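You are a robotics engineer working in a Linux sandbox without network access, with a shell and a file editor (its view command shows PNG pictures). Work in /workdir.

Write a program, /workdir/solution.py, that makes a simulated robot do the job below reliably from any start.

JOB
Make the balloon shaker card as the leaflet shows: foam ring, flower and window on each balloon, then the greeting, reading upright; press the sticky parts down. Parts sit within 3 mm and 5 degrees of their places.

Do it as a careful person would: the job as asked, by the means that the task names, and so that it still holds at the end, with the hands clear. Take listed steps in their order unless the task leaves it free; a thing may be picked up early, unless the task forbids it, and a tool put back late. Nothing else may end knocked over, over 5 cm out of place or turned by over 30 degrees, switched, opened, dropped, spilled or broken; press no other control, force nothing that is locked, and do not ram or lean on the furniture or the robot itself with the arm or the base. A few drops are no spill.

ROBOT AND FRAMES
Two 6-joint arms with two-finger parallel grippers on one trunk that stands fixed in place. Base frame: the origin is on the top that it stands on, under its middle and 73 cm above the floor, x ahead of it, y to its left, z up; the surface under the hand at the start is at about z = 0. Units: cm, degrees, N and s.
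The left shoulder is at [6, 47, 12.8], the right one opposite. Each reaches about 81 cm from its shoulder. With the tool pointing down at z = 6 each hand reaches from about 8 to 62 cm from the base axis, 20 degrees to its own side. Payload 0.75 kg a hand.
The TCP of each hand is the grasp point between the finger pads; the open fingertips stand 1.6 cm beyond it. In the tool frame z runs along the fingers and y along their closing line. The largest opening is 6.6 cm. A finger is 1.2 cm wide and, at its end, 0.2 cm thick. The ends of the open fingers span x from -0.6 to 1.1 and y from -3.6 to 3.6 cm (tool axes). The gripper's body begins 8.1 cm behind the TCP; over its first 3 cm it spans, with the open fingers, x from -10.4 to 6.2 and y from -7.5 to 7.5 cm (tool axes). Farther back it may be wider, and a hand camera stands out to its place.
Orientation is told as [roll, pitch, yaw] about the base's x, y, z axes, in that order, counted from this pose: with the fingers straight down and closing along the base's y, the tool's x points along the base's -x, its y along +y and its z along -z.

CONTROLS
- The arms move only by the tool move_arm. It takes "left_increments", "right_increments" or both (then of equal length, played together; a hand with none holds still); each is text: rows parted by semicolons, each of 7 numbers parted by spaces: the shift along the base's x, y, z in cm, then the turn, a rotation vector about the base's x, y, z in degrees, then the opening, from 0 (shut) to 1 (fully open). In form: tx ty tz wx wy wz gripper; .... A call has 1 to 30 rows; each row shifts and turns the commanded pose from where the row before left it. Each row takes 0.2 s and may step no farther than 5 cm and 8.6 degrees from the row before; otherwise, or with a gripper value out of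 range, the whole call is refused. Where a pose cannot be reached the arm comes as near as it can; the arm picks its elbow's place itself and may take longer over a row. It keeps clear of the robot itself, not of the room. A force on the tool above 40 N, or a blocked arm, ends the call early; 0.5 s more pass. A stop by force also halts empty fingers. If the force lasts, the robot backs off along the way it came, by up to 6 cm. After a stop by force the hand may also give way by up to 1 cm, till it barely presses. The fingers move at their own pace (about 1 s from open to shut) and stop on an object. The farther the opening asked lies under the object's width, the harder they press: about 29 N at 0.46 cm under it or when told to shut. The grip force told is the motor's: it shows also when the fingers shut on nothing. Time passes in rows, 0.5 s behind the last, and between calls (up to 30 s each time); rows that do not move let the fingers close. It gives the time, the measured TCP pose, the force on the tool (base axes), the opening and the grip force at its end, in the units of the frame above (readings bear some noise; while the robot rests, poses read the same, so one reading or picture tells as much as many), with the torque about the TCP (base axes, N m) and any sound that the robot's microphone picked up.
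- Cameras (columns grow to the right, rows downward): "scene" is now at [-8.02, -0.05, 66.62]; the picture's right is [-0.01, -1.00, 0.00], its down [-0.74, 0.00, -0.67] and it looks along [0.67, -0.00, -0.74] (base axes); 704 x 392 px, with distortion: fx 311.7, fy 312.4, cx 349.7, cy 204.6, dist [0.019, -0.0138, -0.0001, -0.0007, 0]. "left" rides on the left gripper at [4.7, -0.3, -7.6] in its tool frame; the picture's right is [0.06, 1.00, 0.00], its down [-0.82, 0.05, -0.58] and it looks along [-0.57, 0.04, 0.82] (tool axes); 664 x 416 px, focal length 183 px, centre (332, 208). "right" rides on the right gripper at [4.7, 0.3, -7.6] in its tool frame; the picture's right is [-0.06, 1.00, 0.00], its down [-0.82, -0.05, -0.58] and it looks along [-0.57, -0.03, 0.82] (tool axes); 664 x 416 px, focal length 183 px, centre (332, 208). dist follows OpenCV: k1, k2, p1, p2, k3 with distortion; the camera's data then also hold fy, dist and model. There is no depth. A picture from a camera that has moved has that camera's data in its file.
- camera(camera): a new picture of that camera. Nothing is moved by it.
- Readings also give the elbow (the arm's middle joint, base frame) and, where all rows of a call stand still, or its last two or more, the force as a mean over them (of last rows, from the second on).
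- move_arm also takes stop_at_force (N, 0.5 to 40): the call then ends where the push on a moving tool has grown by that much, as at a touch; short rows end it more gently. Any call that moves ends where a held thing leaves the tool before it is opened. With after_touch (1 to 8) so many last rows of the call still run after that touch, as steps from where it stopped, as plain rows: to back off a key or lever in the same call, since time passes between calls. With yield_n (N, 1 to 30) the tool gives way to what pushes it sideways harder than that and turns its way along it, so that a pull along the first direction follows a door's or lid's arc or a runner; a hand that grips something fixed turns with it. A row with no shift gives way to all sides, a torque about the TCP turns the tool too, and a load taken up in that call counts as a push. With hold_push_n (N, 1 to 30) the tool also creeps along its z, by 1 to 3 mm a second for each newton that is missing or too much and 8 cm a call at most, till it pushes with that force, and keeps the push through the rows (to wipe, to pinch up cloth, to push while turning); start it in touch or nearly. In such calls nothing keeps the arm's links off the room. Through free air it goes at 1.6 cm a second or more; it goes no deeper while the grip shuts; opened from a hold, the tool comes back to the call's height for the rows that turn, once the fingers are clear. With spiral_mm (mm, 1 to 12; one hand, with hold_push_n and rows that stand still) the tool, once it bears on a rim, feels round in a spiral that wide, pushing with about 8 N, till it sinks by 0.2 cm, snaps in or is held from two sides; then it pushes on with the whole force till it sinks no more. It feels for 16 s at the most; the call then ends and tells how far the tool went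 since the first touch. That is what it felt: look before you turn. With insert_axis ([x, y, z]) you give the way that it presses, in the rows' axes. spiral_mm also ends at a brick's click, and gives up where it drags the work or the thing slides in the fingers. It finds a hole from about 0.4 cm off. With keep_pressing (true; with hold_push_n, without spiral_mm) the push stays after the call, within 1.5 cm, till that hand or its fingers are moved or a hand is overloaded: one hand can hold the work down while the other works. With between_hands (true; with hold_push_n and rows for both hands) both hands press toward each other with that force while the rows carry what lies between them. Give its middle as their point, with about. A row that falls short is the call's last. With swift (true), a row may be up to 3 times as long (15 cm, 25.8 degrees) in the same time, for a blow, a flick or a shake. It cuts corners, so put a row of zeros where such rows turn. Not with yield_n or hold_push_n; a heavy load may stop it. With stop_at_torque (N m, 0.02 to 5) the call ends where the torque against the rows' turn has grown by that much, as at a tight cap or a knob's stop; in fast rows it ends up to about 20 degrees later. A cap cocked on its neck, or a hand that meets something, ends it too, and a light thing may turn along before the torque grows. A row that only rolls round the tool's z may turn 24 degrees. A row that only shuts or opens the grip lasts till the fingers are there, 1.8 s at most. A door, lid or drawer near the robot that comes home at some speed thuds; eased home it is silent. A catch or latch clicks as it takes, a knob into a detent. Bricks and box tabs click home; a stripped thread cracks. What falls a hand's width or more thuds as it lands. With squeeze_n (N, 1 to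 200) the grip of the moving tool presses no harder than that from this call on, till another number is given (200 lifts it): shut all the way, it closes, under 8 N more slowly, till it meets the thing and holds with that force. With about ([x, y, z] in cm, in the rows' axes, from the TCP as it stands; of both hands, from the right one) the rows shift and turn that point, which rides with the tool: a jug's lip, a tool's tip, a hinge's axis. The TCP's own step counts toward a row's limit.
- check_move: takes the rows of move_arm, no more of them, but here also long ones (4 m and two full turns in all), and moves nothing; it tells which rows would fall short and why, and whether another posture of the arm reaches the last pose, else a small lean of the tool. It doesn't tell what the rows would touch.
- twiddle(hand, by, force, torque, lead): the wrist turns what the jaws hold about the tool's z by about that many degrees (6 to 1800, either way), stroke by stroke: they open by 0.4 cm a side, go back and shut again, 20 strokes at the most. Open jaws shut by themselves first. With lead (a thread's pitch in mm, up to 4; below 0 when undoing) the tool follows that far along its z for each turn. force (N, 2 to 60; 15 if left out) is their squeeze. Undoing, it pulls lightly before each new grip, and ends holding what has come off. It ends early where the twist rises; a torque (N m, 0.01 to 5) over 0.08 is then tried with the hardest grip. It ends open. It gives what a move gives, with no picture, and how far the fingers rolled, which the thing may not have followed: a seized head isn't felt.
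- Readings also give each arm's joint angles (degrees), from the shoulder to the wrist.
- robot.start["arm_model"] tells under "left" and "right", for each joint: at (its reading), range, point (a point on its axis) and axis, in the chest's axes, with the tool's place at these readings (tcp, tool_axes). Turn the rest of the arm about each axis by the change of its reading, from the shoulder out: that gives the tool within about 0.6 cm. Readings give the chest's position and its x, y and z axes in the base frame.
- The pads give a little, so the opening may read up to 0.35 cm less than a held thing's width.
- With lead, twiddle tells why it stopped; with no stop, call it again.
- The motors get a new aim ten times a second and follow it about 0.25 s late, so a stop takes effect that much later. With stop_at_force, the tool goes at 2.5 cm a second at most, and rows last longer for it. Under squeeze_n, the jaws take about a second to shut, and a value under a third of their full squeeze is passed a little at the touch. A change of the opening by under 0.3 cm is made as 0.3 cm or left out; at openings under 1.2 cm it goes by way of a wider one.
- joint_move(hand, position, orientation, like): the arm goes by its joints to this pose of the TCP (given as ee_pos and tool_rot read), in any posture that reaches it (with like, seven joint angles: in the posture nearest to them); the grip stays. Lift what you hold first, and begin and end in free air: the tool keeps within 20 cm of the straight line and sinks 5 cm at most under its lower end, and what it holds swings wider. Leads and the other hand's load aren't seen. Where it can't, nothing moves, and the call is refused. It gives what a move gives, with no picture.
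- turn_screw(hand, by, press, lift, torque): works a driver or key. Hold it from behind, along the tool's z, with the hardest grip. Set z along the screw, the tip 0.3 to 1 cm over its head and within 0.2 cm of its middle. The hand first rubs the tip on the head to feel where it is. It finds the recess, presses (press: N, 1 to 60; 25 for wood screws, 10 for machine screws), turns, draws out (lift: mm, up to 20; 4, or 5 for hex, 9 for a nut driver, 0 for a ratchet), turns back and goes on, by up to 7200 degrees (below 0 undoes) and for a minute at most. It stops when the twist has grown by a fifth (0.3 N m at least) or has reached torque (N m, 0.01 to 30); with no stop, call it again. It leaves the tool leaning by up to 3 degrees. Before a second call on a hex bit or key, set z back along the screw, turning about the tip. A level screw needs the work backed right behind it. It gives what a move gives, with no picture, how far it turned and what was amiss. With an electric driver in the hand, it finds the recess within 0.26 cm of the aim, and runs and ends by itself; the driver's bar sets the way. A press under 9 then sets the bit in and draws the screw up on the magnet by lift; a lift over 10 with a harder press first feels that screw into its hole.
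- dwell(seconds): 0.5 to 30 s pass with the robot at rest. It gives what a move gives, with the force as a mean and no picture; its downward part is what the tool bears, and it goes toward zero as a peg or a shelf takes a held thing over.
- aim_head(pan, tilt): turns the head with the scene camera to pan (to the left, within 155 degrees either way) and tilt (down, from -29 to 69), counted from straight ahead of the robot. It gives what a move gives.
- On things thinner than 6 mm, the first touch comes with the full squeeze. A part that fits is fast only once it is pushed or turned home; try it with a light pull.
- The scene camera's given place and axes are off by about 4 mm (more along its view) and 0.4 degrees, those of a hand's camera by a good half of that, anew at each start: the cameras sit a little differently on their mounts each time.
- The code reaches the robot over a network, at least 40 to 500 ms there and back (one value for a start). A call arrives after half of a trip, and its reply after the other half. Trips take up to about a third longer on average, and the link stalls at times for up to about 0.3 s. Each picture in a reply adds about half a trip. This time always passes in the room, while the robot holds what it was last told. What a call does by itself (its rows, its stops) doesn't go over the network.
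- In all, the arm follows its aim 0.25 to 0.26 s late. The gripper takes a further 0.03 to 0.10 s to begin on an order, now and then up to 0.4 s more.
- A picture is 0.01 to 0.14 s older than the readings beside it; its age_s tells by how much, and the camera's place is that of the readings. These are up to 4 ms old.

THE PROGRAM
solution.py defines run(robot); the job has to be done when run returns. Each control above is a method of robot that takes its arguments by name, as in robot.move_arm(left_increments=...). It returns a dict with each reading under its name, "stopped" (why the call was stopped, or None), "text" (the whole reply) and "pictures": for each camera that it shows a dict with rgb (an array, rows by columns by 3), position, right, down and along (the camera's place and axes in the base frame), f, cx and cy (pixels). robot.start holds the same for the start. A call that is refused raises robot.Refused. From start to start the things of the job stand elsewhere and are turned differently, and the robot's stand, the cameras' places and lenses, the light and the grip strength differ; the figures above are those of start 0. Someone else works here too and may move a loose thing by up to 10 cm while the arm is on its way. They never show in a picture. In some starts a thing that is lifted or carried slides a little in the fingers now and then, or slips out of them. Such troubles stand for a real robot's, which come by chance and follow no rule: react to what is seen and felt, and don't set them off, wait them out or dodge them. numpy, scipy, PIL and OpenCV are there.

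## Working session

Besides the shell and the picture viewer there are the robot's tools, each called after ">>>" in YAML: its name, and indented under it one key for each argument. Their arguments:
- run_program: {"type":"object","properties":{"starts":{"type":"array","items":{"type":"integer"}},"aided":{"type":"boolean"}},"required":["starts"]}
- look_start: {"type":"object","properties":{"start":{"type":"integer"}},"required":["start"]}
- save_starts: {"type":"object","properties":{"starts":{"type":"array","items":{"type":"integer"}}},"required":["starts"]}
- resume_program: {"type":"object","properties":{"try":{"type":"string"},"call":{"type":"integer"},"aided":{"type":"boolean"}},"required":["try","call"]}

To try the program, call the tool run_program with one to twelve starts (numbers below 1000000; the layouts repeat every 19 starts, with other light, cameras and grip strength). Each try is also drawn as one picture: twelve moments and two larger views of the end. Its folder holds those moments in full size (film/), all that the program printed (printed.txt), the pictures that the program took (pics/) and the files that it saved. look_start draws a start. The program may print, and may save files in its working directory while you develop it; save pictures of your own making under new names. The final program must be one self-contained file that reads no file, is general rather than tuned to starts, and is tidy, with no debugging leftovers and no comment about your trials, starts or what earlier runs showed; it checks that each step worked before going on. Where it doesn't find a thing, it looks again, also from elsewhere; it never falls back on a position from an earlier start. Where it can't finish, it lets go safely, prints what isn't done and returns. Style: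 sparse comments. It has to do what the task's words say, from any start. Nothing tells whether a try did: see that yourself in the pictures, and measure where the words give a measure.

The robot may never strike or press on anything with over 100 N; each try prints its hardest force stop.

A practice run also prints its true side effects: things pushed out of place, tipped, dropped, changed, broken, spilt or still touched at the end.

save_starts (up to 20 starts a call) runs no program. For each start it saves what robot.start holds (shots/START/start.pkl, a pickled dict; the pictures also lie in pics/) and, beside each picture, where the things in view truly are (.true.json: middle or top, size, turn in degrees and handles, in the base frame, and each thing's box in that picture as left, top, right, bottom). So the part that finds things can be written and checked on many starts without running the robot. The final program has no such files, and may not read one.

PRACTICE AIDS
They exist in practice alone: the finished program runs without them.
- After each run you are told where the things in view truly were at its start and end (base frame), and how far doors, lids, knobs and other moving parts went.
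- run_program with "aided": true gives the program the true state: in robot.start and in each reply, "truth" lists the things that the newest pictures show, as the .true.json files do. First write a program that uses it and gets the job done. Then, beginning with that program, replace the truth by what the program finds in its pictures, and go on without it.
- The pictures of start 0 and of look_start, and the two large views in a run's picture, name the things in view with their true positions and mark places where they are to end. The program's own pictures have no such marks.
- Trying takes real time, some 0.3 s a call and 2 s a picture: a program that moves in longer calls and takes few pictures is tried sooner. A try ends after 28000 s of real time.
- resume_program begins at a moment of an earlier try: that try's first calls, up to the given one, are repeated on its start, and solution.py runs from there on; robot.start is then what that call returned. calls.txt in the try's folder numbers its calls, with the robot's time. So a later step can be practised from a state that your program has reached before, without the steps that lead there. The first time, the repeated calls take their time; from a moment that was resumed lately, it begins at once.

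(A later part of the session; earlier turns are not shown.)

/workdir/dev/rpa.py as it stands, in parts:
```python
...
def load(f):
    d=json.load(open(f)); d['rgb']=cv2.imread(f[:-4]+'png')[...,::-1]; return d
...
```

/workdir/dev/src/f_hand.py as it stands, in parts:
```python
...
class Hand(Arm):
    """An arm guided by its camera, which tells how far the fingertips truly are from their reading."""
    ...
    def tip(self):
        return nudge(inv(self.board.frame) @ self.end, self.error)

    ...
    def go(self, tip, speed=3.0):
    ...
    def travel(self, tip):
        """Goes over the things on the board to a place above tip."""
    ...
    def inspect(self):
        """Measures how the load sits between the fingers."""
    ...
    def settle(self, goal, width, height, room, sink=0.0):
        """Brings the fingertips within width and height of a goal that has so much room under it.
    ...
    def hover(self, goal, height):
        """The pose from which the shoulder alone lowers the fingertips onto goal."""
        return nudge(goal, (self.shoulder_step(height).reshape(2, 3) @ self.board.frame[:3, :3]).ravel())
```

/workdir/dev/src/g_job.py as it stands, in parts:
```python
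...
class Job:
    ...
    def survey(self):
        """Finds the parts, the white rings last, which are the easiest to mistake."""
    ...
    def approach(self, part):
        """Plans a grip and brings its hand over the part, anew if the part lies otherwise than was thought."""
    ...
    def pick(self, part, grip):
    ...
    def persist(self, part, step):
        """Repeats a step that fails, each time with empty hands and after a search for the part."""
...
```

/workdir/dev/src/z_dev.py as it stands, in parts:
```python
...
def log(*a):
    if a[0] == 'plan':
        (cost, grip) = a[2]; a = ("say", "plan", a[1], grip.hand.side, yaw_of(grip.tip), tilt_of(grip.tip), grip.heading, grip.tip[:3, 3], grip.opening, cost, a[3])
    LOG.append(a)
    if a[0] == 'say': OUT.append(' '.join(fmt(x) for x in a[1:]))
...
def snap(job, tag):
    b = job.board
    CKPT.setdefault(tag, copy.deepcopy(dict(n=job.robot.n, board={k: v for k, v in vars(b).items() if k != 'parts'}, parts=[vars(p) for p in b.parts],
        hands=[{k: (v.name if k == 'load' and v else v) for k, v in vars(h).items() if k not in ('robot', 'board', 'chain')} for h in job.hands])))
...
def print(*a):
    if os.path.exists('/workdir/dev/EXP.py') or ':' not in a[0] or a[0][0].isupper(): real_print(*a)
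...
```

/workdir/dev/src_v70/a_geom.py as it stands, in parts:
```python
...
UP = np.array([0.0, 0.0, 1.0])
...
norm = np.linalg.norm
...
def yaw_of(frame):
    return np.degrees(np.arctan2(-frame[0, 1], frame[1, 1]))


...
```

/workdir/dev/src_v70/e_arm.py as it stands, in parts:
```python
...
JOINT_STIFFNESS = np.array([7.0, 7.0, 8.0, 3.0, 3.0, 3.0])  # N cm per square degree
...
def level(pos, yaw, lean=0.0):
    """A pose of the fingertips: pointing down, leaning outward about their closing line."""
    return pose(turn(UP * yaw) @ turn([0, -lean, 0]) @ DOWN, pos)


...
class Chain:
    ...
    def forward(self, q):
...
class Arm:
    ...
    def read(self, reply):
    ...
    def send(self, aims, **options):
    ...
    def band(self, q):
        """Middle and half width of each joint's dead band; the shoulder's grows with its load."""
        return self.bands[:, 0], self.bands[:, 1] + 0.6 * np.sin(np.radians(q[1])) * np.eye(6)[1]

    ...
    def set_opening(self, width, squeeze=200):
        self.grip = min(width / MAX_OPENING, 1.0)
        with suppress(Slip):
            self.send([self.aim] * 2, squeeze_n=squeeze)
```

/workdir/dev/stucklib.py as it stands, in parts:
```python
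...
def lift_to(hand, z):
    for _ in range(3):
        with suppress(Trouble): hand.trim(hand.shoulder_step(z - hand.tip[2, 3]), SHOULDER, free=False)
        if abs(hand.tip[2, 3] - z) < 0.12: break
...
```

```bash
cd /workdir/runs; for d in $(ls | awk -F_ '$1>=12 && $1<=57' ); do if [ -s $d/printed.txt ] && grep -qi "tilt\|lift\|bond\|stuck\|twist\|low:" $d/printed.txt; then echo "### $d"; head -c 900 $d/printed.txt | cut -c1-260; fi; done | head -150
```

```text
### 034_start212
gripped pink window tip [-0.76  5.33  2.31] w 5.70 F [-0.16 -0.27 -0.43] [('large ', [31.2, -4.2, 2.1], -93.0, 0), ('pink b', [31.3, -4.1, 2.4], -86.0, 0), ('printe', [29.2, -9.5, 1.8], -90.0, 0)]
   lifted tip [-0.77  5.44  2.67] w 2.77 F [-1.9 -3.8 -2.2] [('large ', [31.2, -4.2, 2.1], -92.0, 0), ('pink b', [31.3, -4.1, 2.4], -86.0, 0), ('printe', [29.2, -9.5, 1.8], -90.0, 0)]
   let go tip [-1.12  5.69  4.23] w 6.59 F [ 3.1  5.1 -0.3] [('large ', [31.3, -4.2, 2.1], -92.0, 0), ('pink b', [31.3, -4.2, 2.4], -86.0, 0), ('printe', [29.2, -9.5, 1.8], -90.0, 0)]
gripped medium ring tip [ 0.17 -0.7   2.03] w 4.55 F [0.93 1.28 0.27] [('medium', [32.2, -10.2, 2.1], -90.0, 0), ('printe', [29.2, -9.5, 1.8], -90.0, 0)]
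   lifted tip [ 0.09 -0.75  2.62] w 4.55 F [ 2.1  3.5 -1.1] [('medium', [32.1, -10.3, 2.6], -90.0, 2), ('printe', [29.2, -9.5, 2.3], -90.0, 2)]
   let go tip [-0.04 -0.8   4.45] w 5
### 035_start308
gripped pink window tip [-0.85  5.45  2.13] w 5.75 F [ 2.56 -4.33 -0.47] [('large ', [31.3, 0.8, 2.1], -90.0, 0), ('pink b', [31.2, 0.9, 2.4], -89.0, 0), ('printe', [29.2, -4.5, 1.8], -90.0, 0)]
   lifted tip [-0.86  5.47  2.85] w 5.75 F [ 3.1 -6.2  0.8] [('large ', [31.3, 0.8, 2.8], -90.0, 3), ('pink b', [31.2, 0.9, 3.1], -89.0, 3), ('printe', [29.2, -4.4, 2.3], -90.0, 3)]
   let go tip [-0.92  5.66  4.1 ] w 6.56 F [  8.7 -14.1   0.7] [('large ', [31.3, 0.9, 2.3], -90.0, 1), ('pink b', [31.2, 1.0, 2.6], -89.0, 1), ('printe', [29.2, -4.3, 1.9], -90.0, 1)]
gripped pink window tip [-0.73  5.48  2.1 ] w 5.71 F [ 2.08 -2.64 -0.22] [('large ', [31.2, 0.9, 2.3], -90.0, 1), ('pink b', [31.2, 1.0, 2.6], -89.0, 1), ('printe', [29.2, -4.3, 1.9], -90.0, 1)]
   lifted tip [-0.57  5.41  2.67] w 5.71 F [  7.9 -13.2   0.5] [('large ', [31.4, 0.8, 2.9], -90.0, 1), ('pink b', [31.3, 0.9, 3.2], -89.0, 1),
### 036_start212
gripped greeting tip [-7.18 -0.09  2.05] w 1.78 F [ 0.14  0.59 -0.22] [('blue g', [24.8, -9.6, 2.0], -90.0, 0), ('printe', [29.2, -9.5, 1.8], -90.0, 0)]
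   lifted tip [-7.21 -0.07  2.46] w 0.00 F [-0.9 -1.7 -1.4] [('blue g', [24.8, -9.6, 2.0], -90.0, 0), ('printe', [29.2, -9.5, 1.8], -90.0, 0)]
   let go tip [-7.37  0.07  4.37] w 2.59 F [-1.2  0.8 -2.4] [('blue g', [24.8, -9.6, 2.0], -90.0, 0), ('printe', [29.2, -9.5, 1.8], -90.0, 0)]
gripped greeting tip [-7.22 -0.08  1.92] w 1.78 F [ 1.92  4.85 -0.26] [('blue g', [24.8, -9.6, 2.0], -90.0, 0), ('printe', [29.2, -9.5, 1.8], -90.0, 0)]
   lifted tip [-7.23 -0.06  2.85] w 1.78 F [-0.6 -1.8 -2.4] [('blue g', [24.8, -9.6, 2.9], -90.0, 0), ('printe', [29.2, -9.5, 1.8], -90.0, 0)]
   let go tip [-7.32 -0.04  4.37] w 2.55 F [ 2.9  1.1 -0.9] [('blue g', [24.8, -9.5, 2.0], -90.0, 0), ('printe', [29.2, -9.5, 1.8], -90.0, 0)]
### 037_start212
pressed greeting 0.0 (0, 0, 0) 14 5 tip [-7.19 -0.08  2.13] w 0.00 F [ 0.72 -0.33 18.12] [('blue g', [24.8, -9.6, 2.0], -90.0, 0)]
   lifted tip [-7.13  0.23  2.12] w 1.78 F [-0.3 -1.5 -2.2] [('blue g', [24.8, -9.5, 2.2], -90.0, 1), ('printe', [29.2, -9.5, 2.0], -90.0, 1)]
   lifted tip [-7.17  0.11  2.6 ] w 0.00 F [-0.7 -1.  -1.8] [('blue g', [24.8, -9.5, 2.0], -90.0, 0), ('printe', [29.2, -9.5, 1.8], -90.0, 0)]
pressed greeting 0.0 (0, 0, 0) 24 8 tip [-7.23 -0.22  2.13] w 0.00 F [ 5.22 11.63 35.08] [('blue g', [24.8, -9.6, 2.0], -90.0, 0)]
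   lifted tip [-7.16  0.    2.02] w 1.78 F [ 0.2  1.6 -1.8] [('blue g', [24.8, -9.5, 2.2], -90.0, 0), ('printe', [29.2, -9.5, 2.0], -90.0, 0)]
   lifted tip [-6.98  0.19  2.96] w 1.78 F [-0.2 -2.5 -1.4] [('blue g', [24.9, -9.3, 3.0], -90.0, 1), ('printe', [29.3, -9.2, 2.9], -90.0, 1)]
ine 9, in <module>
  File "<string>", line 33, in press_at
  File 
### 038_start212
   lifted tip [-7.27  0.1   2.18] w 1.78 F [ 1.2  0.3 -2.6] [('blue g', [24.7, -9.4, 2.3], -90.0, 1), ('printe', [29.2, -9.5, 1.8], -90.0, 0)]
   lifted tip [-7.25  0.14  2.52] w 1.78 F [ 0.8  1.5 -0.6] [('blue g', [24.8, -9.4, 2.6], -90.0, 1), ('printe', [29.2, -9.5, 1.8], -90.0, 0)]
   lifted tip [-7.28 -0.09  2.05] w 1.78 F [ 0.3  1.9 -2.9] [('blue g', [24.7, -9.5, 2.2], -90.0, 0), ('printe', [29.2, -9.5, 1.8], -90.0, 0)]
   lifted tip [-7.27 -0.04  2.26] w 1.78 F [ 0.   0.7 -2.7] [('blue g', [24.7, -9.5, 2.4], -90.0, 1), ('printe', [29.2, -9.5, 1.8], -90.0, 0)]
### 039_start212
pressed greeting open 6.2 (0, 0, 0) force 14 hold 8 [ 0.33  0.84 19.55]
   lifted w 1.78 [('blue g', [24.9, -9.5, 2.5], 2), ('printe', [29.2, -9.4, 2.2], 2)]
### 040_start212
pressed greeting open 6.2 (0, 0, 0) force 2 hold 8 [0.58 2.72 3.78]
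   lifted w 1.78 [('blue g', [24.8, -9.5, 2.3], 0), ('printe', [29.2, -9.5, 1.8], 0)]
pressed greeting open 6.2 (0, 0, 0) force 14 hold 1 [ 0.9   2.87 20.32]
   lifted w 1.78 [('blue g', [24.9, -9.5, 2.5], 1), ('printe', [29.2, -9.5, 1.8], 0)]
pressed greeting open 6.2 (0, 0, 0) force 14 hold 2 [ 1.96  4.88 21.05]
   lifted w 1.78 [('blue g', [24.9, -9.6, 2.3], 0), ('printe', [29.2, -9.5, 1.8], 0)]
pressed greeting open 6.2 (0, 0, 0) force 14 hold 3 [ 4.27  8.72 23.37]
   lifted w 1.78 [('blue g', [24.8, -9.6, 2.4], 0), ('printe', [29.2, -9.5, 1.8], 0)]
pressed greeting open 6.2 (0, 0, 0) force 14 hold 5 [ 2.54  6.52 22.5 ]
   lifted w 1.78 [('blue g', [24.9, -9.6, 2.3], 0), ('printe', [29.2, -9.5, 1.8], 0)]
pressed greeting open 6.2 (0, 0, 0) force 14 hold 8 [ 4.11  8.54 22.79]
   lifted w 1.78 [('blue g', [25.0, -9.6, 
### 041_start212
pressed greeting open 6.2 (0, 0, 0) force 21 hold 3.5 [ 6.08 11.83 31.59]
   lifted w 1.78 [('blue g', [25.0, -9.3, 2.6], 1), ('printe', [29.2, -9.5, 1.8], 0)]
pressed greeting open 6.2 (0, 0, 0) force 21 hold 5 [ 3.22  7.62 27.96]
   lifted w 1.78 [('blue g', [24.9, -9.3, 2.5], 1), ('printe', [29.2, -9.5, 1.8], 0)]
pressed greeting open 6.2 (0, 0, 0) force 21 hold 7 [ 3.04  8.9  28.75]
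   lifted w 1.78 [('blue g', [25.0, -9.4, 2.3], 1), ('printe', [29.2, -9.5, 1.8], 0)]
### 042_start212
pressed greeting open 6.2 (0, 0, 0) force 5 hold 8 [ 1.72  2.51 12.83]
   lifted w 1.78 [('blue g', [24.8, -9.5, 2.5], 1), ('printe', [29.2, -9.5, 2.3], 1)]
### 043_start212
pressed greeting open 6.2 (0, 0, 0) force 14 hold 4 [ 4.31  7.85 23.73]
pressed greeting open 6.2 (0, 0, 0) force 14 hold 4 [ 2.58  5.39 22.42]
   lifted w 1.78 [('blue g', [24.8, -9.5, 2.3], 0), ('printe', [29.2, -9.5, 2.1], 0)]
### 044_start212
pressed greeting open 6.2 (0, 0, 0) force 5 hold 1 [ 3.43  6.79 14.43]
   lifted w 1.78 [('blue g', [24.8, -9.5, 2.3], 0), ('printe', [29.2, -9.5, 1.8], 0)]
### 045_start212
pressed greeting open 6.2 (0, 0, 0) force 5 hold 3 [ 0.31 -0.51 11.29]
   lifted w 1.78 [('blue g', [24.8, -9.5, 2.3], 0), ('printe', [29.2, -9.4, 2.1], 0)]
### 046_start212
pressed greeting open 6.2 (0, 0, 0) force 14 hold 2 [ 0.69  1.49 19.73]
   lifted w 1.78 [('blue g', [24.8, -9.6, 2.3], 0), ('printe', [29.2, -9.5, 1.8], 0)]
### 047_start212
pressed greeting open 6.2 (0, 0, 0) force 14 hold 5 [ 3.58  7.01 21.43]
   lifted w 1.78 [('blue g', [24.8, -9.4, 2.4], 1), ('printe', [29.2, -9.5, 1.8], 0)]
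### 048_start212
pressed greeting open 6.2 (0, 0, 0) force 21 hold 9 [ 4.22 10.16 31.39]
   lifted w 1.78 [('blue g', [24.9, -9.5, 2.4], 1), ('printe', [29.3, -9.4, 2.2], 1)]
### 049_start212
job.press(g); robot.dwell(seconds=30); robot.dwell(seconds=10)
   lifted w 1.78 [('blue g', [24.8, -9.5, 2.3], 1), ('printe', [29.2, -9.5, 1.8], 0)]
### 050_start212
press_at(job, g, 6.2, 0, 14, 1); robot.dwell(seconds=30)
pressed greeting open 6.2 (0, 0, 0) force 14 hold 1 [ 4.4   8.13 23.46]
   lifted w 1.78 [('blue g', [24.8, -9.5, 2.3], 0), ('printe', [29.2, -9.5, 2.1], 0)]
### 051_start212
[robot.dwell(seconds=30) for _ in range(4)]
   lifted w 1.78 [('blue g', [24.9, -9.4, 2.3], 1), ('printe', [29.2, -9.5, 1.8], 0)]
### 052_start212
press_at(job, g, 2.0, 0, 14, 1); robot.dwell(seconds=30); robot.dwell(seconds=10)
pressed greeting open 2.0 (0, 0, 0) force 14 hold 1 [ 4.06  7.41 22.82]
   lifted w 1.78 [('blue g', [24.8, -9.5, 2.3], 0), ('printe', [29.2, -9.4, 2.1], 0)]
### 053_start212
press_at(job, g, 6.2, 0, 14, 1); press_at(job, g, 6.2, 0, 14, 1); robot.dwell(seconds=30); robot.dwell(seconds=10)
pressed greeting open 6.2 (0, 0, 0) force 14 hold 1 [ 4.69  9.19 22.62]
pressed greeting open 6.2 (0, 0, 0) force 14 hold 1 [ 2.77  5.04 21.45]
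   lifted w 1.78 [('blue g', [24.9, -9.5, 2.3], 0), ('printe', [29.2, -9.5, 1.8], 0)]
### 054_start212
press_at(job, g, 6.2, 0, 14, 1); robot.dwell(seconds=30); robot.dwell(seconds=10); press_at(job, g, 2.0, 0, 14, 1)
pressed greeting open 6.2 (0, 0, 0) force 14 hold 1 [ 4.29  8.28 25.04]
pressed greeting open 2.0 (0, 0, 0) force 14 hold 1 [ 2.65  3.81 20.57]
   lifted w 1.78 [('blue g', [24.9, -9.4, 2.4], 1), ('printe', [29.2, -9.5, 1.8], 0)]
### 055_start212
TILT [2, 0.8] low: large 2.9 gold f 2.8 pink b 2.7 medium 2.2 purple 2.8 teal b 2.7 small 2.9 red fl 2.8 orange 2.7 blue g 2.1 printe 1.9
Not in place: large ring, small ring, gold flower, purple flower, red flower, pink window, teal window, orange window
### 056_start212
TILT [2, 0.8] low: large 2.9 gold f 2.8 pink b 2.7 purple 2.8 teal b 2.7 small 2.9 red fl 2.8 orange 2.7 blue g 2.0 printe 1.8
```

```bash
cd /workdir/runs; ls | tr '\n' ' '; cat ../dev/QUEUE.txt | head -20
```

```text
002_start3 003_start3 004_start3 005_start0 006_start1 006_start17 006_start4 007_start2 007_start5 008_start2 009_start2 010_start1 011_start1 012_start1 012_start6 013_start3 014_start3 015_start3 015_start6 016_start6 016_start7 017_start6 017_start7 018_start6 018_start7 019_start10 019_start11 019_start12 019_start3 019_start8 019_start9 020_start13 020_start17 021_start13 022_start13 023_start13 024_start13 025_start14 026_start101 026_start102 026_start103 026_start104 027_start101 027_start102 027_start103 027_start104 031_start212 031_start213 031_start214 031_start215 031_start216 031_start217 031_start218 031_start219 031_start220 031_start221 031_start222 031_start223 033_start301 033_start302 033_start303 033_start304 033_start305 033_start306 033_start307 033_start308 033_start309 033_start310 034_start212 035_start308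 036_start212 037_start212 038_start212 039_start212 040_start212 041_start212 042_start212 043_start212 044_start212 045_start212 046_start212 047_start212 048_start212 049_start212 050_start212 051_start212 052_start212 053_start212 054_start212 055_start212 056_start212 057_start1000 058_start1001 058_start1002 058_start1003 058_start1004 058_start1005 058_start1006 058_start1007 058_start1008 058_start1009 058_start1010 058_start1011 058_start1012 060_start1008 061_start1008 062_start1008 063_start1008 064_start1008 065_start1008 066_start1008 067_start401 067_start402 067_start403 067_start404 067_start405 067_start406 067_start407 067_start408 067_start409 067_start410 068_start407 069_start402 070_start1101 070_start1102 070_start1103 070_start1104 070_start1105 070_start1106 070_start1107 070_start1108 070_start1109 070_start1110 070_start1111 070_start1112 071_start501 071_start502 071_start503 071_start504 071_start505 071_start506 072_start503 
```

```bash
cd /workdir/dev; python3 - <<'E'
import pickle
V='AAAAAABCCDDD'; out={}
for s,v in zip(range(12),V):
    d=pickle.load(open(f'/workdir/shots/{s}/start.pkl','rb')); out[tuple(d['left_ee_pos'][:2])+tuple(d['right_ee_pos'][:2])]=v
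open('VAR.txt','w').write(repr(out)); print(out)
E
cat > EXP.py <<'E'
exec(open('/workdir/dev/stucklib.py').read())
table = eval(open('/workdir/dev/VAR.txt').read())
me = np.r_[robot.start['left_ee_pos'][:2], robot.start['right_ee_pos'][:2]]
variant = table[min(table, key=lambda k: norm(me - k))]
job = Job(robot); job.survey()
P = {p.name: p for p in job.board.parts}
real_push = Hand.push
def profile(self, forces):
    q = self.q
    levers = -self.chain.forward(q)[1][2]
    middle, half = self.band(q)
    slack = np.sign(levers) * half * (np.abs(levers) > 0.15)
    self.send([self.chain.forward(q + middle + levers * f / JOINT_STIFFNESS + slack * min(f / 3, 1))[0] for f in forces])
def push(self, force, seconds):
    if variant == 'A': return real_push(self, 14, 12)
    if variant == 'C': real_push(self, 5, 3)
    if variant == 'D': profile(self, [*np.linspace(0, 14, 7), *[14] * 15, *np.linspace(14, 0, 37)])
    return 20
Hand.push = push
names = ['large ring', 'pink window', 'small ring', 'greeting']
for n in names:
    job.persist(P[n], job.mount); job.persist(P[n], job.press)
snap(job, f'carrier {robot.n}')
def state_of(tag, reply):
    tr = reply.get('truth') or []
    get = lambda w: next((t for t in tr if all(x in t['name'] for x in w.split())), None)
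    log('say', tag, [(t['name'][:6], t['centre'], t['tilt']) for t in tr]); log('truth', tag, tr)
    return {n: get(n) for n in names + ['medium ring', 'printed']}
part = P['medium ring']
def carry(part):
    grip = job.approach(part); hand = grip.hand
    job.pick(part, grip)
    home = job.board.home(part); tip = home @ grip.tip
    tip[:3, 3] += home[:3, 3] - (tip @ hand.held)[:3, 3]
    hand.travel(tip); hand.set_opening(2 * part.half - 1.0, 15); hand.inspect()
    tip[:3, 3] += home[:3, 3] - (tip @ hand.held)[:3, 3]
    hand.go(hand.hover(tip, 1.0), speed=1.0)
    hand.settle(tip, 0.15, 0.1, 0.0, sink=0.2)
    return hand
hand = job.persist(part, carry)
tries = []
for force in (4, 8, 12):
    with suppress(Trouble): real_push(hand, force, 2)
    lift_to(hand, 2.9)
    s = state_of('lift', robot.camera(camera=hand.side))
    up = s['printed'] and s['printed']['centre'][2] > 2.05
    tries.append((force, bool(up)))
    if up: break
    lift_to(hand, 1.95)
print('Variant', variant, 'carrier', tries)
hand.load = None
if up:
    p = hand.tip[:3, 3] * [1, 1, 0]; yaw = yaw_of(hand.tip)
    for z, lean in ((6, 0), (15, 0), (18, 40), (19, 78)):
        with suppress(Trouble): hand.go(level(p + UP * z, yaw, lean), speed=0.8)
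    robot.dwell(seconds=3)
    robot.aim_head(pan=0, tilt=50)
    a = state_of('tilted', robot.camera(camera='scene')); b = state_of('tilted hand', robot.camera(camera=hand.side))
    print('Tilted', {n[:6]: (t['centre'][2], t['tilt']) if (t := a[n] or b[n]) else None for n in a})
E
python3 -c "compile(open('EXP.py').read(),'s','exec')"
```

```text
{(34.95, 5.63, 31.35, -16.45): 'A', (35.02, 5.66, 36.33, -20.74): 'A', (34.39, 8.62, 36.08, -21.21): 'A', (39.64, 46.98, 36.69, -35.25): 'A', (35.18, 4.51, 34.11, -24.11): 'A', (29.05, 0.84, 41.66, -39.07): 'A', (33.61, 11.24, 36.92, -25.31): 'B', (34.14, 9.57, 28.62, -20.92): 'C', (35.23, 4.2, 28.91, -20.5): 'C', (28.03, 7.56, 36.8, -19.86): 'D', (28.94, 1.72, 32.91, -25.88): 'D', (27.65, 8.85, 28.56, -21.02): 'D'}
```

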